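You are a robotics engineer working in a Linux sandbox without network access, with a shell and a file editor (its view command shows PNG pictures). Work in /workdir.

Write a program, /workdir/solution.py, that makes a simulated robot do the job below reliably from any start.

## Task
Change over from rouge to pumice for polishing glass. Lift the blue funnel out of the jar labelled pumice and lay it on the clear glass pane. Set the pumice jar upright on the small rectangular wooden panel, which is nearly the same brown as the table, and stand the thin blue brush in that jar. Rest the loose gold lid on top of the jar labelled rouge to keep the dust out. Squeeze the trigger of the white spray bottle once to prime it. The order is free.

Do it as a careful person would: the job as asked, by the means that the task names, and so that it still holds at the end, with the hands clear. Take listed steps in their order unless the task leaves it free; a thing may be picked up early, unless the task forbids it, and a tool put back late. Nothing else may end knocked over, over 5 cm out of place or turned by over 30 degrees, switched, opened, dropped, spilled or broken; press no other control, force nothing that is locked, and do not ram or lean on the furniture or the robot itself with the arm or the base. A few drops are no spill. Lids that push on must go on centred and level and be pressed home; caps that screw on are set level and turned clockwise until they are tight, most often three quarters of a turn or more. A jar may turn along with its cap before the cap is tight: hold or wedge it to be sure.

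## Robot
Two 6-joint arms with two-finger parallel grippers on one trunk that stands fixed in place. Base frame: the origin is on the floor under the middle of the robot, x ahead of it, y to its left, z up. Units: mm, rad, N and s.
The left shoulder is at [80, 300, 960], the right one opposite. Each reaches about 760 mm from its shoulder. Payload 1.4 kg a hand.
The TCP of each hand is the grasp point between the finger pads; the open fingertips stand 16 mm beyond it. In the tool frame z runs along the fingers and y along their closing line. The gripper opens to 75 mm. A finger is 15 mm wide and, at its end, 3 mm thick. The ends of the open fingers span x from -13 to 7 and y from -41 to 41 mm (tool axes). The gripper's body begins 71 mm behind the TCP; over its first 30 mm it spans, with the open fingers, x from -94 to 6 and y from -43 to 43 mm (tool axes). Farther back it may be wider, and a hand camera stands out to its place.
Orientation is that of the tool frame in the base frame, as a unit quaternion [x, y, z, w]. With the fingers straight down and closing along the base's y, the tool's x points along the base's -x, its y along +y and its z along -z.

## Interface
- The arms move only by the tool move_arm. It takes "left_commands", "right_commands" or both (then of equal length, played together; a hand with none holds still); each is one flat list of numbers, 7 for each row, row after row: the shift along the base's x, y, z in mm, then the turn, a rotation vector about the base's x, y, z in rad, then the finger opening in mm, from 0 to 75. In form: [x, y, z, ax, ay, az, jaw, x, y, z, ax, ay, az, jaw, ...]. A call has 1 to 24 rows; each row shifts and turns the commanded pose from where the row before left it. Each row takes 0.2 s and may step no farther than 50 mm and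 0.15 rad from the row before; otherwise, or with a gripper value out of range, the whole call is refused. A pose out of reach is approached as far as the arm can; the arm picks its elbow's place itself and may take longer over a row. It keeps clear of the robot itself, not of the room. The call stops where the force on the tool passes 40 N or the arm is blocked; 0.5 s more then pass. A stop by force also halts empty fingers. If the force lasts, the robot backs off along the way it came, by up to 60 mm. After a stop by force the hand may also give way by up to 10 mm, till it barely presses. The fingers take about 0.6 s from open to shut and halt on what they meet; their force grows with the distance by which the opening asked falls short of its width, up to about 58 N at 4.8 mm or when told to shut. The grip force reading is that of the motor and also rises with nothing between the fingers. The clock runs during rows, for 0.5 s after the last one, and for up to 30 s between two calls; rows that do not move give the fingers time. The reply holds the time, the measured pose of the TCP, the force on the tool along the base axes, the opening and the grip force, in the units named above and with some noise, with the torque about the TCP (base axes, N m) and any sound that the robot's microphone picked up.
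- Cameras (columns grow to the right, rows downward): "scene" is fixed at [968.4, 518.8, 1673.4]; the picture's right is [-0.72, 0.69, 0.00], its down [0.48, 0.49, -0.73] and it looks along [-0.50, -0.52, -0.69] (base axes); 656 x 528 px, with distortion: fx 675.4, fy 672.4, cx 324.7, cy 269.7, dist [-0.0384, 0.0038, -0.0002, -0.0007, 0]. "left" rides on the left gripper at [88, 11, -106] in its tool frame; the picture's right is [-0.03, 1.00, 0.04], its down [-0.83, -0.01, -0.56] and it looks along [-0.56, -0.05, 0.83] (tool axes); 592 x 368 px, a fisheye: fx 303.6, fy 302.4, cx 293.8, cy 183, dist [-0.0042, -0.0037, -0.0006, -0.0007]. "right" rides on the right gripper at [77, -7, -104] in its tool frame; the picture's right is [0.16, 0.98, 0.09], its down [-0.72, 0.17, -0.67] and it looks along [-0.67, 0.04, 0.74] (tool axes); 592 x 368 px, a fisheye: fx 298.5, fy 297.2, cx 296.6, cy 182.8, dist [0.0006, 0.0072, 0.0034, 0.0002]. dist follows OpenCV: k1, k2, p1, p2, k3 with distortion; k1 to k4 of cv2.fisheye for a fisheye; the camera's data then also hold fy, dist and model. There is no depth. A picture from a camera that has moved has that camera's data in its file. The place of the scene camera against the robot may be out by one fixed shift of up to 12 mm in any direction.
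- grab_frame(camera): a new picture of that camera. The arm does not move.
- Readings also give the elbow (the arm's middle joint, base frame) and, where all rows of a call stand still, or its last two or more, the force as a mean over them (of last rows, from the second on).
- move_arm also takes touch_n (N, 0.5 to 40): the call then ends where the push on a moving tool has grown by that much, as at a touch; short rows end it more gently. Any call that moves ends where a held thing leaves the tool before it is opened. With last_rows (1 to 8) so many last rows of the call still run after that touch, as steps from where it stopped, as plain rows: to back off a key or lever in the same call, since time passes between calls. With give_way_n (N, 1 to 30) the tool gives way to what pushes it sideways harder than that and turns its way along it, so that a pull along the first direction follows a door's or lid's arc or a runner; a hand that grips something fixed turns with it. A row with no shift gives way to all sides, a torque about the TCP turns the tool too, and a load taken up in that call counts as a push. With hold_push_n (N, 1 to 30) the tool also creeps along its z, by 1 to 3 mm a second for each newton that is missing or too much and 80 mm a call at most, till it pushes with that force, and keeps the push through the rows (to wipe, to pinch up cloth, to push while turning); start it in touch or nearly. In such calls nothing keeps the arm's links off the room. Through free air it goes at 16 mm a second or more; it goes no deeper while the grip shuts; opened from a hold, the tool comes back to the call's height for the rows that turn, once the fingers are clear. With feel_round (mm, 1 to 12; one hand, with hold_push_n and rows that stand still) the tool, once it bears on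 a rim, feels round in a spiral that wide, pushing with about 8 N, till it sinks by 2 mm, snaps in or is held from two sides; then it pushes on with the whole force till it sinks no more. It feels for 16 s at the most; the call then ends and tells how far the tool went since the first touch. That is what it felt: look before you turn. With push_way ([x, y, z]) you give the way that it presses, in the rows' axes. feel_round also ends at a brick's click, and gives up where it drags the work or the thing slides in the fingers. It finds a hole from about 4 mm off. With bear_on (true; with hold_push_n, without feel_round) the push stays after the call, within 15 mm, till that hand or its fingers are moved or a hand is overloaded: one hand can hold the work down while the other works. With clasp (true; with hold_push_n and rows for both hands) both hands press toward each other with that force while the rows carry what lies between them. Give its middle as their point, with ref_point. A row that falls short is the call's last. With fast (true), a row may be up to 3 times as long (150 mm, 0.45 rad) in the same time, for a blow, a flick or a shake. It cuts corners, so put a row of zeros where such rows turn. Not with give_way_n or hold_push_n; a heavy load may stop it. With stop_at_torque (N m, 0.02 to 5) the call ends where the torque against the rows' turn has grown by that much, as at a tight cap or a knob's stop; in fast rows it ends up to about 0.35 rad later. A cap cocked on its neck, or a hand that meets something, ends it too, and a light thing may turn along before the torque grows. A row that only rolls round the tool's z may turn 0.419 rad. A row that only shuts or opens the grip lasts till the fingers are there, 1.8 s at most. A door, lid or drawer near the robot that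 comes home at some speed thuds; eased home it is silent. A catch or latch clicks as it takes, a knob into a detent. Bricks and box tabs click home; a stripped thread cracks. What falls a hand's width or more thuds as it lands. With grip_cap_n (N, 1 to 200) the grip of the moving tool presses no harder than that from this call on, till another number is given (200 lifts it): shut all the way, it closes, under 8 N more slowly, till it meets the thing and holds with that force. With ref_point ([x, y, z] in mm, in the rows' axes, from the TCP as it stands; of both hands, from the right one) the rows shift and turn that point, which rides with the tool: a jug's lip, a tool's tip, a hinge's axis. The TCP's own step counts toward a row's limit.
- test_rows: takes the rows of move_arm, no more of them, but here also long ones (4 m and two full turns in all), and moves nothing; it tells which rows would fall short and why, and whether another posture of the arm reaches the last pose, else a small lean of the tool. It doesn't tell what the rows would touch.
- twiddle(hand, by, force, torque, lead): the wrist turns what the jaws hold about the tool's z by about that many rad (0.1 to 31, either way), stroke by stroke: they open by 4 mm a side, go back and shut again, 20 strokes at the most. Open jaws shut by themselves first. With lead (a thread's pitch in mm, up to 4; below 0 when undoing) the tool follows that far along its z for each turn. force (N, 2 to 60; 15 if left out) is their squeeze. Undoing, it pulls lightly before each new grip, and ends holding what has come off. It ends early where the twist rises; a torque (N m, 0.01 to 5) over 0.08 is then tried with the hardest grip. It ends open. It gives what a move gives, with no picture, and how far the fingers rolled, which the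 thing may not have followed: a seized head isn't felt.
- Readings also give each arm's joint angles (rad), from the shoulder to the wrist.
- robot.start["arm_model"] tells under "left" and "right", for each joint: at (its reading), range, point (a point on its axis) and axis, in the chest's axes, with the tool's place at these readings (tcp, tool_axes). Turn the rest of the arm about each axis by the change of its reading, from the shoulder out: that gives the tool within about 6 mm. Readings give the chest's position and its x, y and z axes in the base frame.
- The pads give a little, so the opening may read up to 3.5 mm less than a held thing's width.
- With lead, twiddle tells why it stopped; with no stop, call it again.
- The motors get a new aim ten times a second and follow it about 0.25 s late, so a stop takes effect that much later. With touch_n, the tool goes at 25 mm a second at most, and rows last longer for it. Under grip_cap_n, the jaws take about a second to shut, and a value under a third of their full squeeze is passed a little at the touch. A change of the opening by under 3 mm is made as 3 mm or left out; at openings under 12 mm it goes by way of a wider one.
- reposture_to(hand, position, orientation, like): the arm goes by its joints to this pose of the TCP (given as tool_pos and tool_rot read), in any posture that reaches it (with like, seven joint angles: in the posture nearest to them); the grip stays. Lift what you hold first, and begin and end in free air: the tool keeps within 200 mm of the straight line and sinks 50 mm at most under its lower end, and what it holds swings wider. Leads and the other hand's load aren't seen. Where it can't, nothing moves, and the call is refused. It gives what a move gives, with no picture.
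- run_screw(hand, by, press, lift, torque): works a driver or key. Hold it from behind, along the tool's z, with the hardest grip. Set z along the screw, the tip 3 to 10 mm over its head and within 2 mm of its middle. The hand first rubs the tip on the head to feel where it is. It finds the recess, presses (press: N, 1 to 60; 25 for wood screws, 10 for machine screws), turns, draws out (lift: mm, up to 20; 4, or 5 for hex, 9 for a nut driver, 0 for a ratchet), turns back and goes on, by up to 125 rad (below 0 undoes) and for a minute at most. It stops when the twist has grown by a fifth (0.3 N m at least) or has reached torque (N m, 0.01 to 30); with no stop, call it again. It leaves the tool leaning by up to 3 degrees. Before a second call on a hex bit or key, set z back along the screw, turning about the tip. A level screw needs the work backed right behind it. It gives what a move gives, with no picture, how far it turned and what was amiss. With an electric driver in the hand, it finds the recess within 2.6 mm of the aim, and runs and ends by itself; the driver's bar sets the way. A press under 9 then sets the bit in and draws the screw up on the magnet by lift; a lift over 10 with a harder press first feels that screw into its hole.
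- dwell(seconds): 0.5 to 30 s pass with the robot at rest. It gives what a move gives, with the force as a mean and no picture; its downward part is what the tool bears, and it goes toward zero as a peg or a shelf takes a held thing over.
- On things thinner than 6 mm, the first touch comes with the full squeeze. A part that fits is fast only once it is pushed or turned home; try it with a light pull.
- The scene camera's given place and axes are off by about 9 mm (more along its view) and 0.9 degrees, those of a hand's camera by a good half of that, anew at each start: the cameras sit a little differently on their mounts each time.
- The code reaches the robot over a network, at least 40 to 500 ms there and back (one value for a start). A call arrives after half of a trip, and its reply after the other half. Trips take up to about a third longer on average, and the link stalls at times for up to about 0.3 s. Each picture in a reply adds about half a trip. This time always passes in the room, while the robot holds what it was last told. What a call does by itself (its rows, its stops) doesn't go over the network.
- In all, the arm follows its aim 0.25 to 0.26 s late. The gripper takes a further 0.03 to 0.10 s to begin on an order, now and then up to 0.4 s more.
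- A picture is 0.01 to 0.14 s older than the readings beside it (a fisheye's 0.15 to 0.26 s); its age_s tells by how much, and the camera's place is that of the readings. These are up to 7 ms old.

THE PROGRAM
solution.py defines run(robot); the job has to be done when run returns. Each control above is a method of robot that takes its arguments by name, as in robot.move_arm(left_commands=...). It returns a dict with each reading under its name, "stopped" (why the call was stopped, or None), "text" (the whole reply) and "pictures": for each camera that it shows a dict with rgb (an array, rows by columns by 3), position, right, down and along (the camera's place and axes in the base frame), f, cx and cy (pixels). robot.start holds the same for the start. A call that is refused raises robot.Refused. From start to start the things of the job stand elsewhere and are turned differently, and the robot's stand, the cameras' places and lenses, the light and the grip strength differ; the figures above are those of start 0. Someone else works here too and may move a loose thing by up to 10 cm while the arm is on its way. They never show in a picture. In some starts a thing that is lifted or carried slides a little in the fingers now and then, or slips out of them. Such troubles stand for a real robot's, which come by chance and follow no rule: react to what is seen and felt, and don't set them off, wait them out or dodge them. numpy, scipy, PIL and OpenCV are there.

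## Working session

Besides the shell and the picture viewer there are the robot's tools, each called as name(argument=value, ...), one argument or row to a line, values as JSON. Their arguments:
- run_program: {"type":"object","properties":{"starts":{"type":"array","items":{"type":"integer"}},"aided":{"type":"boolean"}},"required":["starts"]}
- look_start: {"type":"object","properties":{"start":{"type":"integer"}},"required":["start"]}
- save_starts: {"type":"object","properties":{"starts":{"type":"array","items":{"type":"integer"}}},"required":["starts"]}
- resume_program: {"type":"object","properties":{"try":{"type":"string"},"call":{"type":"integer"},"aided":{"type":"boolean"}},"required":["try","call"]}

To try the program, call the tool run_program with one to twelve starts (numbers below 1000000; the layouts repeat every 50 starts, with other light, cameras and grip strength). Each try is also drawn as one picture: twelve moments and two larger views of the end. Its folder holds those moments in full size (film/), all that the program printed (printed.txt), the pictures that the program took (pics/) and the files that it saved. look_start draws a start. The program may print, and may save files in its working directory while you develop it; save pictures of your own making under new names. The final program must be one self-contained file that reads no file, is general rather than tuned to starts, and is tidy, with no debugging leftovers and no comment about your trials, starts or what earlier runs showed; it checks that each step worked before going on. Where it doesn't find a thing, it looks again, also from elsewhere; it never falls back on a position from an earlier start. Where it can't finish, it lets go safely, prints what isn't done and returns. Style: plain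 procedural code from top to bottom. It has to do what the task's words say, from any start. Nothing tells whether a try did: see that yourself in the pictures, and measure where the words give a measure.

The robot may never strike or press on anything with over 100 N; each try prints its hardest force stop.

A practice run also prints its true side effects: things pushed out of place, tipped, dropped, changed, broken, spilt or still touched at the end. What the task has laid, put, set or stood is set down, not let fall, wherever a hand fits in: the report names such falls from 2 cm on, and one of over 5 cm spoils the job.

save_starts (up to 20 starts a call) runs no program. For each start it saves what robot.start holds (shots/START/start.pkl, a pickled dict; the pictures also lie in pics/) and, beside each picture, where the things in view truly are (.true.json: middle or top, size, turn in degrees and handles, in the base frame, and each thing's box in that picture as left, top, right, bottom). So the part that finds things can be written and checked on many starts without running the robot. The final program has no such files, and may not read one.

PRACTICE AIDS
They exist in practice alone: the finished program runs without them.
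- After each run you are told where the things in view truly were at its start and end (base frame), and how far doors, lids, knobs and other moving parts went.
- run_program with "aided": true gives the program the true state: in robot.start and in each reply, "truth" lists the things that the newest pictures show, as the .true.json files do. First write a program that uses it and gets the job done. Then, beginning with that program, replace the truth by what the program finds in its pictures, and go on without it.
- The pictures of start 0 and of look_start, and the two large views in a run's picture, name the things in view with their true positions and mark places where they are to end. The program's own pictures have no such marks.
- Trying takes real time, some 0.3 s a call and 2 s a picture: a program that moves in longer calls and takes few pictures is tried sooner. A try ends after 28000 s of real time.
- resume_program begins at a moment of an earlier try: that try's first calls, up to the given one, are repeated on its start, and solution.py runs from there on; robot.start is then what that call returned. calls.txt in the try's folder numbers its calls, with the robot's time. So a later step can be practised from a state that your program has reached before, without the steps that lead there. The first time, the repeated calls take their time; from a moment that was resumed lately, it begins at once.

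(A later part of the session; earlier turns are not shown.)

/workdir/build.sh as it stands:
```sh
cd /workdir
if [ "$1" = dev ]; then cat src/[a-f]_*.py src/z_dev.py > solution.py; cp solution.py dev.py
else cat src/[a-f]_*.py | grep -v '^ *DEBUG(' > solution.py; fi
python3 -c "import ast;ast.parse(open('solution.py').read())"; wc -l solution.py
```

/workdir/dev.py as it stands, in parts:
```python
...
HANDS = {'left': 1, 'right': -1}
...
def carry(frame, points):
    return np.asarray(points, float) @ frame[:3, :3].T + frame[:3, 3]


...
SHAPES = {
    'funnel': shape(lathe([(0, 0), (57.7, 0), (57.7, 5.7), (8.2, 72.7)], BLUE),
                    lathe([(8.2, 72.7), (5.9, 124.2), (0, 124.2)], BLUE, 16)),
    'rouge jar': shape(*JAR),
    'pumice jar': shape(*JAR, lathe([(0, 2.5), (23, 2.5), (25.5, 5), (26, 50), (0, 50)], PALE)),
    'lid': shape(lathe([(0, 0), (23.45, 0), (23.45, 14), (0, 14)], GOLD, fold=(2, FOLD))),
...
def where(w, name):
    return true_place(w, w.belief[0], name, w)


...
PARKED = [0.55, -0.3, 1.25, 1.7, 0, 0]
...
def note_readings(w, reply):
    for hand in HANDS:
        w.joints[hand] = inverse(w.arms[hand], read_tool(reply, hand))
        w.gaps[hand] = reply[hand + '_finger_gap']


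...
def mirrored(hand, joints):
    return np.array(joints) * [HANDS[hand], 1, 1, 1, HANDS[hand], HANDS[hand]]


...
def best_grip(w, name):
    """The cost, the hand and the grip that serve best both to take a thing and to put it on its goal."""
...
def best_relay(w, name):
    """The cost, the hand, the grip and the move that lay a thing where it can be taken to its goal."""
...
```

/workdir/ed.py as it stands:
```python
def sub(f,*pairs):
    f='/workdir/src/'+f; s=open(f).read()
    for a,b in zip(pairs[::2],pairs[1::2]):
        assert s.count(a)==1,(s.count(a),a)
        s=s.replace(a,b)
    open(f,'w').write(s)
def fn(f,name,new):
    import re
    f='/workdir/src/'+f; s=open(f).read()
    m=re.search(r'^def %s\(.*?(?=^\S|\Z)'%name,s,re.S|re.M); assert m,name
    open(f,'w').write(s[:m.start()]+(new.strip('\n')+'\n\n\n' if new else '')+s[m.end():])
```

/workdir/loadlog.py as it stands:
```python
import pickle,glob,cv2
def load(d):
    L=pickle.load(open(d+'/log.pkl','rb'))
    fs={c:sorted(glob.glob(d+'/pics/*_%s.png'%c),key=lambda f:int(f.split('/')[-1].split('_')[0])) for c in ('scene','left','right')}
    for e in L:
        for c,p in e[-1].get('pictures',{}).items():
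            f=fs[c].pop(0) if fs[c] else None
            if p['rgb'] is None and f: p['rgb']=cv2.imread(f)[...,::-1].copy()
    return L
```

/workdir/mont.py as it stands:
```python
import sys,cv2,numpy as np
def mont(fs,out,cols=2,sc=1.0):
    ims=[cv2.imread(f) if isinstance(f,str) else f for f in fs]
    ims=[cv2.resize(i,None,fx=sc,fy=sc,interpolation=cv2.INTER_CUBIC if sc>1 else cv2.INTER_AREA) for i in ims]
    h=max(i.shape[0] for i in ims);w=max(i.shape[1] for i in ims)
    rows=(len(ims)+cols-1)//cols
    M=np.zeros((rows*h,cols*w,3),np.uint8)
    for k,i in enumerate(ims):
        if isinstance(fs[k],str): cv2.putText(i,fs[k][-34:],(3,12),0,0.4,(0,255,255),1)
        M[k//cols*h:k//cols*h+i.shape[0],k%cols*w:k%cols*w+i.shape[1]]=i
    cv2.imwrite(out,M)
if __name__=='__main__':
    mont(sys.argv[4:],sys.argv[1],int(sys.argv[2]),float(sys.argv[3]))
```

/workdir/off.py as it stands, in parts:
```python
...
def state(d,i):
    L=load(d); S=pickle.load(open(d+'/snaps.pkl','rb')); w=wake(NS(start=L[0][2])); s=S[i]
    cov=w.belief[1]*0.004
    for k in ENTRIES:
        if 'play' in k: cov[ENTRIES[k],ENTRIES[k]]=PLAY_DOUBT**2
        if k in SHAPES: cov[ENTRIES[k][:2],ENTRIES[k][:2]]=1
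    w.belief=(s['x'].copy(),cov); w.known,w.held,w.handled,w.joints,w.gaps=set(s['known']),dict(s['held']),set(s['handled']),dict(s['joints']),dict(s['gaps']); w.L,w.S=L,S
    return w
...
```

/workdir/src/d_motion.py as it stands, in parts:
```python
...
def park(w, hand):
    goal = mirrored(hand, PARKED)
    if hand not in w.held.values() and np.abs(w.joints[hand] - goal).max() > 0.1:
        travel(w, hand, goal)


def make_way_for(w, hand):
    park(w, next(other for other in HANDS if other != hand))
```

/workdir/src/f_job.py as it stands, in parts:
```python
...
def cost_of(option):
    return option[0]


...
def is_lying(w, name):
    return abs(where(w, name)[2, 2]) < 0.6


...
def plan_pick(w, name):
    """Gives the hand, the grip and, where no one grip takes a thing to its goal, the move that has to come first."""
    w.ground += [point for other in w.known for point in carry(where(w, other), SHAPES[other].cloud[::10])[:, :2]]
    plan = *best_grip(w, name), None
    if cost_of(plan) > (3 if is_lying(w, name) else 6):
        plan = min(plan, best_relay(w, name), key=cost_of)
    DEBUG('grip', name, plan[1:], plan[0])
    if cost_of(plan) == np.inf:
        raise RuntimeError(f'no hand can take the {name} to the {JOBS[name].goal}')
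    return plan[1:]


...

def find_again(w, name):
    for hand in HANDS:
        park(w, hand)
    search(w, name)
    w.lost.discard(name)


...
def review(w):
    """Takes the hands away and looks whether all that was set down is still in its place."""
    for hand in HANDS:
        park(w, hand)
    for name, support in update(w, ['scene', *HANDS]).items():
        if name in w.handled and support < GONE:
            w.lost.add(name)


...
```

```bash
cd /workdir && cat src/c_vision.py
```

```text
# ---------------------------------------------------------------- the estimate
# A thing has ten entries: its place, a small turn, its size and its nominal turn. They count from the table top,
# or from the tool while it is held. An arm's play has seven: the slack in its yaw, and a shift and a turn of the tool.
# The play changes with each move, so every recent picture keeps its own. A belief pairs all entries and their covariance.

ARM_DOUBT = np.r_[np.radians([0.5, 0.15, 0.35, 3, 2.1, 1.8, 0.25, 0.45, 1.6]), 3, 3, 3, np.radians([0.35, 0.35, 0.2])]
PLAY_DOUBT = np.array([0.003, 0.7, 0.7, 0.7, 0.0015, 0.0015, 0.0015])
RECENT = 20
DOUBTS = {'table': [20], 'scene': [8, 8, 11, 0.013, 0.013, 0.013], 'left arm': ARM_DOUBT, 'right arm': ARM_DOUBT,
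          **{f'{key} play': PLAY_DOUBT for key in (*HANDS, *range(RECENT))},
          **{hand: [4.5, 4.5, 2.5, 0.006, 0.006, 0.006] for hand in HANDS}, **{name: [0] * 10 for name in SHAPES}}
ENDS = np.cumsum([len(doubt) for doubt in DOUBTS.values()])
ENTRIES = {key: np.arange(end - len(DOUBTS[key]), end) for key, end in zip(DOUBTS, ENDS)}
USUAL_SAG = np.radians([0.35, 0.25, 1.5])
TABLE_UNDER_CHEST = 80
SEEN = 0.4
FLAT = ('pane', 'panel')
LYING = pose(4.7 * UP, (0, np.pi / 2, 0))
FIRST_RESTS = {'funnel': pose(25 * UP), 'brush': LYING}
LOOSE_RESTS = {'funnel': [pose(2 * UP), pose(55.2 * UP, (0, 1.983, 0))], 'brush': [LYING],
               'lid': [pose()], 'pumice jar': [pose(), pose((-40, 0, 28), (0, np.pi / 2, 0))]}
STACKED_RESTS = [('funnel', 'pumice jar', pose(25 * UP)), ('lid', 'rouge jar', pose(69 * UP)),
                 ('pumice jar', 'panel', pose(9 * UP)), ('brush', 'pumice jar', pose((25, 0, 114), (0, 0.445, 0))),
                 ('brush', 'pumice jar', pose((25, 0, 114), (0, 0.445 - np.pi, 0)))]
HEADINGS = {'bottle': np.arange(0, 360, 18), 'brush': np.arange(0, 360, 5),
            'pane': np.arange(0, 180, 6), 'panel': np.arange(0, 180, 6)}


def first_belief(chest):
    x = np.zeros(ENDS[-1])
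    x[0] = chest[2] - TABLE_UNDER_CHEST
    for hand in HANDS:
        x[ENTRIES[hand + ' arm'][6:9]] = USUAL_SAG
    return x, np.diag(np.concatenate(list(DOUBTS.values())) ** 2)


def believe(belief, name, place, doubt):
    """The belief with one thing put anew at a place."""
    x, cov, at = belief[0].copy(), belief[1].copy(), ENTRIES[name]
    x[at] = np.r_[place[:3, 3], 0, 0, 0, 0, Rotation.from_matrix(place[:3, :3]).as_rotvec()]
    cov[at] = cov[:, at] = 0
    cov[at[:7], at[:7]] = np.r_[doubt, 0.008] ** 2
    return x, cov


def loosen(w, name, doubt):
    at = ENTRIES[name][:len(doubt)]
    w.belief[1][at, at] += np.square(doubt)


def stir_play(w, hand, distance):
    """Forgets the more of an arm's play the farther it has moved."""
    (x, cov), at, kept = w.belief, ENTRIES[w.plays[hand]], np.exp(-(1 + distance) / 25)
    x[at] *= kept
    cov[at] *= kept
    cov[:, at] *= kept
    cov[at, at] += (1 - kept ** 2) * PLAY_DOUBT ** 2


def keep_play(w, hand):
    """Copies an arm's present play for a picture. Gives the key of the copy."""
    w.pictures_taken += 1
    key = f'{w.pictures_taken % RECENT} play'
    (x, cov), copy, present = w.belief, ENTRIES[key], ENTRIES[w.plays[hand]]
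    x[copy] = x[present]
    cov[copy] = cov[present]
    cov[:, copy] = cov[:, present]
    return key


def true_tool(w, x, hand, joints, play=np.zeros(7)):
    offsets, foot = arm_errors(w.arms[hand], x[ENTRIES[hand + ' arm']], joints)
    offsets[0] += play[0]
    return foot @ forward(w.arms[hand], joints + offsets) @ pose(play[1:4], play[4:])


def own_place(x, name):
    entries = x[ENTRIES[name]]
    return pose(entries[:3], entries[3:6]) @ pose(turn=entries[7:])


def true_place(w, x, name, moment):
    """The pose of a thing or of a hand at the moment of a picture, or at present if the moment is w."""
    if name in HANDS:
        return true_tool(w, x, name, moment.joints[name], x[ENTRIES[moment.plays[name]]])
    if name in w.held:
        return true_place(w, x, w.held[name], moment) @ own_place(x, name)
    return pose(x[0] * UP) @ own_place(x, name)


def where(w, name):
    return true_place(w, w.belief[0], name, w)


def table_height(w):
    return w.belief[0][0]


def true_camera(w, x, picture):
    errors = x[ENTRIES[picture.camera]]
    mount = w.mounts[picture.camera] @ pose(errors[:3], errors[3:])
    return true_place(w, x, picture.camera, picture) @ mount if picture.camera in HANDS else mount


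def seen_from(w, x, picture, name):
    """What takes the points of a thing to the camera's frame."""
    size = 1 if name in HANDS else 1 + x[ENTRIES[name][6]]
    return np.linalg.inv(true_camera(w, x, picture)) @ true_place(w, x, name, picture) * [size, size, size, 1]


def arm_balls(w, hand, joints, gap):
    """Balls (x, y, z, radius) that cover a hand and its arm. The first six cover the ends of the fingers."""
    balls = np.array([[x, side * (gap / 2 + y), z, radius] for x, y, z, radius in [
        (-2, 2, 8, 8), (-3, 3, -6, 10), (-16, 3, -8, 8), (-5, 6, -24, 13), (-24, 6, -26, 11), (-7, 11, -50, 17),
        (-36, 10, -52, 17), (-62, 8, -66, 15), (-82, 6, -74, 16)] for side in (-1, 1)]
        + [[-44, 0, -100, 44], [-44, 0, -130, 34], [-44, 0, -165, 36], [-10, 38, -80, 20], [-10, -38, -80, 20],
           [-10, 0, -82, 19], [-76, 38, -80, 20], [-76, -38, -80, 20], [55, 0, -112, 14], [25, 0, -116, 14],
           [*carry(w.mounts[hand], [0, 0, -8]), 19]])
    tool = true_tool(w, w.belief[0], hand, joints)
    balls[:, :3] = carry(tool, balls[:, :3])
    elbow, fore, wrist = skeleton(w.arms[hand], joints)
    motor = wrist + 62 * np.cross(unit(wrist - fore), [-np.sin(joints[0]), np.cos(joints[0]), 0])
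    return np.r_[balls, np.c_[np.r_[[motor], np.linspace(fore, elbow, 5)], np.full(6, 42)]]


# ---------------------------------------------------------------- pictures

def given_camera(data):
    camera = pose(data['position'])
    camera[:3, :3] = Rotation.from_matrix(np.c_[data['right'], data['down'], data['along']]).as_matrix()
    return camera


def take_picture(w, camera, reply=None):
    data = (reply or w.robot.grab_frame(camera=camera))['pictures'][camera]
    plays = dict(w.plays)
    if camera in HANDS:
        w.joints[camera] = inverse(w.arms[camera], given_camera(data) @ np.linalg.inv(w.mounts[camera]))
        plays[camera] = keep_play(w, camera)
    rgb = cv2.GaussianBlur(np.float32(data['rgb']), (0, 0), 0.6)
    channels = np.dstack([1.3 * np.log(rgb @ np.float32([0.3, 0.59, 0.11]) + 40), np.diff(np.log(rgb + 14))])
    return SimpleNamespace(camera=camera, joints=dict(w.joints), plays=plays, gaps=dict(w.gaps),
                           channels=channels, maps={}, focal=np.float32([data['f'], data.get('fy', data['f'])]),
                           centre=np.float32([data['cx'], data['cy']]), last=np.array(rgb.shape[1::-1]) - 1,
                           dist=np.float32(data.get('dist', [0] * 5)), fisheye=data.get('model') == 'fisheye')


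def project(picture, points):
    """Pixels of points that are given in the camera's frame."""
    x, y, z, k = points[..., 0], points[..., 1], points[..., 2], picture.dist
    if picture.fisheye:
        r = np.sqrt(x * x + y * y) + 1e-6
        angle = np.arctan2(r, z)
        s = angle * angle
        scale = angle * (1 + s * (k[0] + s * (k[1] + s * (k[2] + s * k[3]))) * (s < 2)) / r
        x, y = x * scale, y * scale
    else:
        x, y = np.clip(x / np.maximum(z, 1), -1, 1), np.clip(y / np.maximum(z, 1), -1, 1)
        s = x * x + y * y
        scale = 1 + s * (k[0] + s * (k[1] + s * k[4])) + 2 * (k[2] * y + k[3] * x)
        x, y = x * scale + k[3] * s, y * scale + k[2] * s
    return np.stack([x * picture.focal[0] + picture.centre[0], y * picture.focal[1] + picture.centre[1]], -1)


def nearest_pixel(picture, pixels, step=1):
    return tuple(np.clip(pixels[..., i] / step + 0.5, 0, picture.last[i] // step).astype(np.int32) for i in (1, 0))


def hidden_part(w, x, picture, name=None):
    """A mask of where the picture's rim, the robot or, given a thing's name, other things hide the view."""
    to_camera = np.linalg.inv(true_camera(w, x, picture))
    mask = np.pad(np.zeros(picture.last[::-1] - 3, np.uint8), 2, constant_values=1)
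    clouds = []
    for hand in HANDS:
        if hand != picture.camera:
            balls = arm_balls(w, hand, picture.joints[hand], picture.gaps[hand])
            round_ = unit([p for p in product((-1, 0, 1), repeat=3) if any(p)])
            clouds += [carry(to_camera, ball[:3] + ball[3] * round_) for ball in balls]
        elif hand != name:
            finger = np.array([(7, 0, 17), (7, 4, 17), (-6, 0, 17), (-20, 0, 0), (9, 23, -50), (9, 24, -66),
                               (-75, 0, -66), (-75, 24, -66), (9, 0, -66)]) + [0, picture.gaps[hand] / 2 + 0.5, 0]
            palm = list(product((8, -90), (-60, -30, 0, 30, 60), (-60, -100)))
            clouds += [carry(seen_from(w, x, picture, hand), part) for part in (finger, finger * [1, -1, 1], palm)]
    if name in SHAPES:
        views = {other: seen_from(w, x, picture, other) for other in {name, *w.known}}
        depths = {other: length(carry(view, SHAPES[other].middle)) + 1e4 * (other in (*FLAT, 'brush'))
                  for other, view in views.items()}
        clouds += [carry(views[other], part) for other in views for part in SHAPES[other].parts
                   if depths[other] < min(depths[name], 1e4)]
    for cloud in clouds:
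        if cloud[:, 2].min() > 0:
            cv2.fillConvexPoly(mask, cv2.convexHull(np.int32(project(picture, cloud) + 0.5)), 1)
    return cv2.dilate(mask, np.ones((5, 5))) > 0


def outline(picture, edges, view, hidden=None):
    """The samples of a shape that show as edges, with their pixels and outward normals."""
    to_eye = np.linalg.inv(view)[:3, 3] - edges[:, :3]
    first, second = np.einsum('ij,ij->i', to_eye, edges[:, 6:9]) > 0, np.einsum('ij,ij->i', to_eye, edges[:, 9:12]) > 0
    folds = first & second & (edges[:, 13] != UNSEEN)
    shown = folds | (first != second)
    edges, folds = edges[shown], folds[shown]
    outward = edges[:, 9:12] + np.where(folds, -1, 1)[:, None] * edges[:, 6:9]
    pixels, along, out = project(picture, carry(view, edges[:, :3] + np.array([0 * outward, edges[:, 3:6], outward]) / 10))
    normals = unit((along - pixels)[:, ::-1] * [1, -1])
    normals *= np.sign((normals * (out - pixels)).sum(1))[:, None]
    weights = np.minimum(10 * length(along - pixels), 6) / 6
    clear = np.ones(len(edges), bool) if hidden is None else ~hidden[nearest_pixel(picture, pixels)]
    return SimpleNamespace(points=edges[clear, :3], pixels=pixels[clear], normals=normals[clear], weights=weights[clear],
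                           kinds=np.where(folds, edges[:, 13], edges[:, 12]).astype(int)[clear],
                           share=weights[clear].sum() / (weights.sum() + 1e-9))


def colour_fit(kinds, channels):
    return 0.3 + 0.7 / (1 + np.exp(-np.clip((kinds[..., 4:6] * channels[..., 1:]).sum(-1) + kinds[..., 6], -9, 9)))


def edge_maps(w, picture, kind):
    """For each of 16 directions, how strong an edge of this kind lies near every second pixel."""
    if kind not in picture.maps:
        gx, gy = (cv2.Sobel(picture.channels, -1, *order, scale=0.25) for order in ((1, 0), (0, 1)))
        light_x, light_y = gx[..., 0] * EDGE_KINDS[kind, 0], gy[..., 0] * EDGE_KINDS[kind, 0]
        tint_x, tint_y = gx @ EDGE_KINDS[kind, 1:4], gy @ EDGE_KINDS[kind, 1:4]
        colour = 255 * cv2.dilate(colour_fit(EDGE_KINDS[kind], picture.channels), np.ones((3, 3)))
        maps = []
        for c, s in np.float32([(np.cos(a), np.sin(a)) for a in np.arange(16) * np.pi / 8]):
            step = (np.abs(light_x * c + light_y * s) - np.abs(light_x * s - light_y * c)
                    - tint_x * c - tint_y * s - np.abs(tint_x * s - tint_y * c) / 2)
            step = np.maximum(step, 0) ** 2
            maps.append(cv2.blur(cv2.dilate(np.uint8(colour * step / (step + 0.01)), np.ones((5, 5))), (3, 3)))
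        picture.maps[kind] = np.where(hidden_part(w, w.belief[0], picture), np.uint8(70), maps)[:, ::2, ::2].copy()
    return picture.maps[kind]


def match(w, picture, line, view, shifts, samples):
    """How well the outline lies on edges, from 0 to 1, for each shift of the thing in the camera's frame."""
    total = np.cumsum(line.weights)
    chosen = np.searchsorted(total, (np.arange(samples) + 0.5) / samples * total[-1])
    points = np.float32(carry(view, line.points[chosen]))[:, None] + np.float32(shifts)
    rows, columns = nearest_pixel(picture, project(picture, points), 2)
    directions = np.round(bearing(line.normals[chosen].T) * 8 / np.pi).astype(int) % 16
    score = np.zeros(len(shifts))
    for kind in set(line.kinds[chosen]):
        own = line.kinds[chosen] == kind
        score += edge_maps(w, picture, kind)[directions[own, None], rows[own], columns[own]].sum(0)
    return score / (255 * samples)


def nearest_edges(picture, line, reach):
    """How far along its normal the best edge lies from each sample of the outline, and how distinct it is."""
    steps = np.arange(-reach - 1, reach + 1.1, 0.5)
    across = (line.normals[:, ::-1] * [1, -1])[:, None]
    centres = line.pixels[:, None] + line.normals[:, None] * steps[:, None]
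    values = sum(cv2.remap(picture.channels, np.float32(centres + side * across), None, cv2.INTER_LINEAR,
                           borderMode=cv2.BORDER_REPLICATE) for side in (-1.2, 0, 1.2)) / 3
    change, kinds = values[:, :-4] - values[:, 4:], EDGE_KINDS[line.kinds][:, None]
    edge = np.maximum(kinds[..., 0] * np.abs(change[..., 0]) + (kinds[..., 1:4] * change).sum(-1), 0)
    before, here, after, steps = edge[:, :-2], edge[:, 1:-1], edge[:, 2:], steps[3:-3]
    peaks = here * ((here >= before) & (here > after))
    best = np.arange(len(edge)), (peaks / (peaks + 0.15) * np.exp(-(steps / reach) ** 2)).argmax(1)
    fine = np.clip((before - after)[best] / np.minimum((before - 2 * here + after)[best], -1e-6), -1, 1) / 4
    colour = colour_fit(kinds[:, 0], values[best])
    return steps[best[1]] + fine, colour * peaks[best] ** 2 / (peaks[best] ** 2 + 0.01)


def edge_equations(picture, line, view, reach):
    """Normal equations for the twelve numbers of the view, and the share of the outline that lies on edges."""
    offsets, distinct = nearest_edges(picture, line, reach)
    points = carry(view, line.points)
    slopes = ((project(picture, points + 0.01 * np.eye(3)[:, None]) - line.pixels) * line.normals).sum(-1).T * 100
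    noise = np.hypot(0.8, EDGE_KINDS[line.kinds, 7] * length(slopes))
    scale = np.maximum(noise, reach / 3.5)
    weights = line.weights * distinct / (scale ** 2 + offsets ** 2)
    # The last four columns are errors of this one sighting: a shift of the thing and a swelling of its outline.
    rows = np.c_[(slopes[:, :, None] * np.c_[line.points, np.ones(len(points))][:, None]).reshape(-1, 12),
                 slopes * (0.3 + 0.0012 * length(view[:3, 3])), np.full(len(points), 0.3)]
    matrix, vector = rows.T @ (rows * weights[:, None]), rows.T @ (offsets * weights)
    gain = matrix[:12, 12:] @ np.linalg.inv(matrix[12:, 12:] + np.eye(4))
    score = (line.weights * distinct) @ np.exp(-(offsets / noise) ** 2 / 4) / line.weights.sum()
    return matrix[:12, :12] - gain @ matrix[12:, :12], vector[:12] - gain @ vector[12:], score


def likely_shifts(w, picture, line, view, view_cov):
    """Searches as far as the thing's place is in doubt for the few shifts at which its outline matches best."""
    centre = np.kron(np.eye(3), np.r_[line.points.mean(0), 1])
    middle = carry(view, line.points.mean(0))
    cov = centre @ view_cov @ centre.T + np.eye(3) * (1.5 + 0.003 * length(middle)) ** 2
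    axes = np.linalg.svd(middle[None])[2]
    motion = project(picture, carry(view, line.points) + axes[:, None]) - line.pixels
    steps = 1.5 / np.sqrt(np.mean((motion * line.normals).sum(-1) ** 2 + 0.1 * length(motion) ** 2, axis=1))
    counts = np.minimum(3.5 * np.sqrt(np.diag(axes @ cov @ axes.T)) / steps + 0.5, [12, 30, 30]).astype(int)
    shifts = (np.indices(2 * counts + 1).reshape(3, -1).T - counts) * steps @ axes
    surprise = ((shifts @ np.linalg.inv(cov)) * shifts).sum(1)
    shifts, surprise = shifts[surprise < 16], surprise[surprise < 16]
    batches = np.array_split(shifts, 1 + len(shifts) // 1000)
    scores = np.concatenate([match(w, picture, line, view, batch, 70) for batch in batches]) - 0.006 * surprise
    enough, chosen = scores.max() - 0.12, []
    while len(chosen) < 4 and scores.max() > enough:
        chosen.append(shifts[scores.argmax()])
        scores[length((shifts - chosen[-1]) @ axes.T / steps) < 2.5] = -1
    return chosen


def sight(w, belief, picture, name):
    """Fits a thing, or a hand's own fingers, to a picture.

    Gives the belief after it, how well the outline matched and what share of the outline is in view.
    """
    prior, cov = belief
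    edges = finger_edges(picture.gaps[name]) if name in HANDS else SHAPES[name].edges
    hidden = hidden_part(w, prior, picture, name)
    first_view = seen_from(w, prior, picture, name)
    line = outline(picture, edges, first_view, hidden)
    if line.share < 0.25 or len(line.points) < 12:
        return belief, 0, 0
    hands = {picture.camera, w.held.get(name)} & set(HANDS)
    keys = {'table', name, picture.camera, *(hand + ' arm' for hand in hands), *(picture.plays[hand] for hand in hands)}
    slopes = np.zeros((12, len(prior)))
    for i in np.concatenate([ENTRIES[key] for key in keys]):
        nudged = prior + 1e-5 * (np.arange(len(prior)) == i)
        slopes[:, i] = (seen_from(w, nudged, picture, name) - first_view)[:3].ravel() * 1e5
    view_cov = slopes @ cov @ slopes.T
    best = belief, 0, line.share
    for shift in likely_shifts(w, picture, line, first_view, view_cov):
        x, expected, view = prior, first_view, pose(shift) @ first_view
        for reach in (7, 6, 5, 4, 3, 3, 3):
            line = outline(picture, edges, view, hidden)
            if line.share < 0.2 or len(line.points) < 10:
                break
            matrix, vector, score = edge_equations(picture, line, view, reach)
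            damping = np.linalg.inv(np.eye(12) + matrix @ view_cov)
            pull = damping @ (vector + matrix @ ((view - expected)[:3].ravel() + slopes @ (x - prior)))
            x = prior + cov @ (slopes.T @ pull)
            view = expected = seen_from(w, x, picture, name)
        else:
            score -= 0.006 * max(pull @ view_cov @ pull - 6, 0)
            if score > best[1]:
                shrink = cov @ slopes.T @ damping @ matrix @ (slopes @ cov)
                best = (x, cov - (shrink + shrink.T) / 2), score, line.share
    return best


def candidates(w, picture, name, rest, centre, radius):
    """The few places round a centre at which a thing, resting in a given way, best matches one picture."""
    to_camera = np.linalg.inv(true_camera(w, w.belief[0], picture)) @ pose(table_height(w) * UP)
    within = np.c_[(np.indices((14, 14)).reshape(2, -1).T - 6.5) * (5 if radius else 0.5), np.zeros(196)]
    found = []
    for tile in product(np.arange(-10, 11) * 70, np.arange(-10, 11) * 70, [0]):
        spot = np.r_[centre[:2], 0] + tile
        from_arm = min(length((spot - arm.base)[:2]) for arm in w.arms.values())
        if length(tile) > radius or spot[0] < 280 or from_arm > (850 if name in (*FLAT, 'funnel') else 720):
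            continue
        pixel = project(picture, carry(to_camera, spot + carry(rest, SHAPES[name].middle)))
        if np.any(np.abs(pixel - picture.centre) > picture.centre + 40):
            continue
        for heading in np.radians(headings(name, rest)):
            place = pose(spot, heading * UP) @ rest
            line = outline(picture, SHAPES[name].edges, to_camera @ place)
            if len(line.points):
                scores = match(w, picture, line, to_camera @ place, within @ to_camera[:3, :3].T, 45)
                found.append((scores.max(), pose(within[scores.argmax()]) @ place))
    places = []
    for _, place in sorted(found, key=lambda entry: -entry[0]):
        if len(places) < 4 and all(length(difference(place, other) * [1, 1, 1, 15, 15, 15]) > 25 for other in places):
            places.append(place)
    return places


def rests(w, name, centre, radius):
    """The ways in which a thing may rest, each with the centre and the radius of the area where it may do so."""
    if name not in w.handled:
        return [(FIRST_RESTS.get(name, pose()), centre, radius)]
    return ([(rest, centre, radius) for rest in LOOSE_RESTS[name]]
            + [(rest, where(w, under)[:2, 3], 0) for thing, under, rest in STACKED_RESTS
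               if thing == name and under in w.known])


def headings(name, rest):
    return HEADINGS.get(name, [0] if abs(rest[2, 2]) > 0.99 else np.arange(0, 360, 10))


def weigh(w, belief, pictures, name):
    """Fits a thing to several pictures. Gives the belief after it and how far they speak for or against it."""
    support = 0
    for picture in pictures:
        fitted, score, share = sight(w, belief, picture, name)
        support += share * max(score - SEEN, -0.2)
        if score > SEEN:
            belief = fitted
        if support < -0.25:
            break
    return belief, support


def locate(w, pictures, name, centre, radius, to_beat):
    """Searches pictures for a thing, and takes the best place if its support beats a given one. Gives the support."""
    best, best_support = None, to_beat
    twins = [where(w, other)[:2, 3] for other in w.known if {other, name} == {'rouge jar', 'pumice jar'}]
    for picture, (rest, *area) in product(pictures, rests(w, name, centre, radius)):
        lean, height = (0.04, 3) if name in ('funnel', *w.handled) else (0.003, 0.3)
        aside = 12 if area[1] else 3
        doubt = [aside, aside, height, lean, lean, 0.15 * (len(headings(name, rest)) > 1)]
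        for place in candidates(w, picture, name, rest, *area):
            in_order = sorted(pictures, key=lambda other: other is not picture)
            belief, support = weigh(w, believe(w.belief, name, place, doubt), in_order, name)
            DEBUG('cand', name, belief, support)
            if support > best_support and all(length(own_place(belief[0], name)[:2, 3] - twin) > 40 for twin in twins):
                best, best_support = belief, support
    if best is None:
        return 0
    w.belief = best
    w.known.add(name)
    return best_support
```

```bash
cd /workdir && cat off.py; ls runs | tail -8; grep -n -E "grip|trouble" runs/*021*78*/dbg.txt | cut -c1-200
```

```text
# offline helper: w=state(dir,snap); pics(w,calls) -> pictures, with the present dev.py
import sys,pickle,time,numpy as np
from types import SimpleNamespace as NS
from loadlog import load
M={}; exec(open('dev.py').read(),M); cands=[]; M['DEBUG']=lambda k,*a: k=='cand' and cands.append((round(a[2],2),M['own_place'](a[1][0],a[0])[:3,2:].T.round(1).tolist()))
globals().update({k:v for k,v in M.items() if k[0]!='_'}); np.set_printoptions(precision=2,suppress=True,linewidth=200)
def state(d,i):
    L=load(d); S=pickle.load(open(d+'/snaps.pkl','rb')); w=wake(NS(start=L[0][2])); s=S[i]
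    cov=w.belief[1]*0.004
    for k in ENTRIES:
        if 'play' in k: cov[ENTRIES[k],ENTRIES[k]]=PLAY_DOUBT**2
        if k in SHAPES: cov[ENTRIES[k][:2],ENTRIES[k][:2]]=1
    w.belief=(s['x'].copy(),cov); w.known,w.held,w.handled,w.joints,w.gaps=set(s['known']),dict(s['held']),set(s['handled']),dict(s['joints']),dict(s['gaps']); w.L,w.S=L,S
    return w
def pics(w,calls):
    out=[]
    for i in calls:
        r=w.L[i][2]; w.joints,w.gaps=dict(w.S[i]['joints']),dict(w.S[i]['gaps']); out.append(take_picture(w,list(r['pictures'])[0],r))
    return out
def grabs(w,a,b): return [i for i in range(a,b+1) if w.L[i][0]=='grab_frame' and i in w.S]
def zoom(w,P,calls,name,half=45,size=230):
    ims=[]
    for p,i in zip(P,calls):
        v=seen_from(w,w.belief[0],p,name); c=project(p,carry(v,SHAPES[name].middle))
        if np.any(np.abs(c-p.centre)>p.centre+20): continue
        k=size/2/half; A=np.array([[k,0,size/2-k*c[0]],[0,k,size/2-k*c[1]]])
        im=cv2.warpAffine(w.L[i][2]['pictures'][p.camera]['rgb'][...,::-1],A,(size,size),flags=cv2.INTER_CUBIC)
        for a in outline(p,SHAPES[name].edges,v,hidden_part(w,w.belief[0],p,name)).pixels[::2]: cv2.circle(im,(A@[*a,1]*8).astype(int),4,(0,255,0),-1,cv2.LINE_AA,3)
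        if p.camera!='scene': im=im[::-1,::-1].copy()
        cv2.putText(im,'%d %.2f %.2f'%(i,*sight(w,w.belief,p,name)[1:]),(2,14),0,.5,(0,255,255),1); ims.append(im)
    return ims
from mont import mont
020_start28
020_start29
021_start106
021_start15
021_start23
021_start26
021_start28
021_start78
8: 17 grip lid 0.00 right [-0.28 0.27 1.6 0.85 0.04 0.03]
35: 70 grip bottle 0.27 right [-0.45 0.49 1.4 -0.44 1.3 0.15]
40: 88 grip funnel 0.41 right [0.47 0.35 1.6 -0.25 -0.57 0.17]
52:125 grip pumice jar 3.26 right [0.39 0.59 1.2 0.55 -0.36 0.42] [-31.0 127.0 0.00 0.00 -0.00 0.22]
58:156 grip pumice jar inf
59:156 trouble no hand can take the pumice jar to the panel
60:156 grip pumice jar inf
61:156 trouble no hand can take the pumice jar to the panel
63:161 grip pumice jar 2.04 left [-0.53 0.61 1.3 0.26 -0.01 -0.00]
79:199 grip brush 1.72 left [-0.58 0.86 0.68 1.4 0.05 -1.9]
83:209 grip brush 4.69 left [-0.50 1.0 0.61 1.2 -0.47 -1.9]
```

```bash
cd /workdir && cat > /tmp/t.py <<'E'
import sys; sys.path.insert(0,'/workdir')
from off import *
d='runs/021_start78'
S=pickle.load(open(d+'/snaps.pkl','rb'))
print([k for k in sorted(S) if 115<k<170])
for i in (max(k for k in S if k<=125), max(k for k in S if k<=161)):
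    w=state(d,i)
    w.ground += [point for other in w.known for point in carry(where(w, other), SHAPES[other].cloud[::10])[:, :2]]
    for label in ('as was','parked'):
        if label=='as was':
            note_readings(w,w.L[125 if i<130 else 156][2]) if 'left_tool_pos' in w.L[125 if i<130 else 156][2] else None
        else:
            for h in HANDS: w.joints[h]=mirrored(h,PARKED)
        t=time.time(); g=best_grip(w,'pumice jar'); print(i,label,w.joints,g[:2],round(time.time()-t,1))
        if i<130:
            t=time.time(); r=best_relay(w,'pumice jar'); print('   relay',r[:2],(r[3]@where(w,'pumice jar'))[:3,3],round(time.time()-t,1))
E
python3 /tmp/t.py
```

```text
[125, 127, 133, 159, 160, 161, 164, 169]
125 as was {'left': array([ 0.55, -0.3 ,  1.25,  1.7 , -0.  ,  0.01]), 'right': array([ 0.44,  0.72,  1.  , -0.02, -0.23,  0.12])} (inf, None) 0.7
   relay (np.float64(3.258633647876326), 'right') [565.76  -0.85 887.2 ] 13.3
125 parked {'left': array([ 0.55, -0.3 ,  1.25,  1.7 ,  0.  ,  0.  ]), 'right': array([-0.55, -0.3 ,  1.25,  1.7 , -0.  , -0.  ])} (inf, None) 0.7
   relay (np.float64(3.1727777551040512), 'right') [ 530.6  -120.97  887.2 ] 7.0
161 as was {'left': array([ 0.55, -0.3 ,  1.25,  1.7 , -0.  ,  0.01]), 'right': array([ 0.68,  0.46,  1.16,  0.68, -0.41,  0.46])} (inf, None) 0.6
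161 parked {'left': array([ 0.55, -0.3 ,  1.25,  1.7 ,  0.  ,  0.  ]), 'right': array([-0.55, -0.3 ,  1.25,  1.7 , -0.  , -0.  ])} (np.float64(2.0430585703321738), 'left') 0.7
```

```bash
cd /workdir && python3 - <<'E'
from ed import *
sub('src/f_job.py',"""        plan = min(plan, best_relay(w, name), key=cost_of)
""","""        park_both(w)
        plan = *best_grip(w, name), None
    if cost_of(plan) > bearable:
        plan = min(plan, best_relay(w, name), key=cost_of)
""")
sub('src/f_job.py',"""    plan = *best_grip(w, name), None
    if cost_of(plan) > (3 if is_lying(w, name) else 6):
""","""    plan, bearable = (*best_grip(w, name), None), 3 if is_lying(w, name) else 6
    if cost_of(plan) > bearable:
""")
sub('src/f_job.py',"""def find_again(w, name):
    for hand in HANDS:
        park(w, hand)
""","""def find_again(w, name):
    park_both(w)
""")
sub('src/f_job.py',"""still in its place.\"\"\"
    for hand in HANDS:
        park(w, hand)
""","""still in its place.\"\"\"
    park_both(w)
""")
sub('src/d_motion.py',"""def make_way_for(w, hand):""","""def park_both(w):
    for hand in HANDS:
        park(w, hand)


def make_way_for(w, hand):""")
E
sed -n '/^def plan_pick/,/^def riding/p' src/f_job.py; bash build.sh dev; grep -h " grip brush" runs/01[89]*/dbg.txt runs/02*/dbg.txt | awk '{print $4}' | sort -n | tr '\n' ' '
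```

```text
def plan_pick(w, name):
    """Gives the hand, the grip and, where no one grip takes a thing to its goal, the move that has to come first."""
    w.ground += [point for other in w.known for point in carry(where(w, other), SHAPES[other].cloud[::10])[:, :2]]
    plan = *best_grip(w, name), None
    if cost_of(plan) > (3 if is_lying(w, name) else 6):
        plan = min(plan, best_relay(w, name), key=cost_of)
    DEBUG('grip', name, plan[1:], plan[0])
    if cost_of(plan) == np.inf:
        raise RuntimeError(f'no hand can take the {name} to the {JOBS[name].goal}')
    return plan[1:]


def riding(tool, before, now):
1529 solution.py
0.00 0.00 0.00 0.00 0.00 0.00 0.00 0.00 0.00 0.04 0.05 0.07 0.11 0.29 0.70 0.72 0.72 0.77 0.78 1.47 1.70 1.72 1.77 1.81 1.85 1.86 4.69 Traceback (most recent call last):
  File "<stdin>", line 2, in <module>
  File "/workdir/ed.py", line 2, in sub
    f='/workdir/src/'+f; s=open(f).read()
                           ~~~~^^^
FileNotFoundError: [Errno 2] No such file or directory: '/workdir/src/src/f_job.py'
```

```bash
cd /workdir && python3 - <<'E'
from ed import *
sub('f_job.py',"""        plan = min(plan, best_relay(w, name), key=cost_of)
""","""        park_both(w)
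        plan = *best_grip(w, name), None
    if cost_of(plan) > bearable:
        plan = min(plan, best_relay(w, name), key=cost_of)
""")
sub('f_job.py',"""    plan = *best_grip(w, name), None
    if cost_of(plan) > (3 if is_lying(w, name) else 6):
""","""    bearable = 3 if is_lying(w, name) else 6
    plan = *best_grip(w, name), None
    if cost_of(plan) > bearable:
""")
sub('f_job.py',"""def find_again(w, name):
    for hand in HANDS:
        park(w, hand)
""","""def find_again(w, name):
    park_both(w)
""")
sub('f_job.py',"""still in its place.\"\"\"
    for hand in HANDS:
        park(w, hand)
""","""still in its place.\"\"\"
    park_both(w)
""")
sub('d_motion.py',"""def make_way_for(w, hand):""","""def park_both(w):
    for hand in HANDS:
        park(w, hand)


def make_way_for(w, hand):""")
E
sed -n '/^def plan_pick/,/^def riding/p' src/f_job.py; bash build.sh dev
```

```text
def plan_pick(w, name):
    """Gives the hand, the grip and, where no one grip takes a thing to its goal, the move that has to come first."""
    w.ground += [point for other in w.known for point in carry(where(w, other), SHAPES[other].cloud[::10])[:, :2]]
    bearable = 3 if is_lying(w, name) else 6
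    plan = *best_grip(w, name), None
    if cost_of(plan) > bearable:
        park_both(w)
        plan = *best_grip(w, name), None
    if cost_of(plan) > bearable:
        plan = min(plan, best_relay(w, name), key=cost_of)
    DEBUG('grip', name, plan[1:], plan[0])
    if cost_of(plan) == np.inf:
        raise RuntimeError(f'no hand can take the {name} to the {JOBS[name].goal}')
    return plan[1:]


def riding(tool, before, now):
1536 solution.py
```

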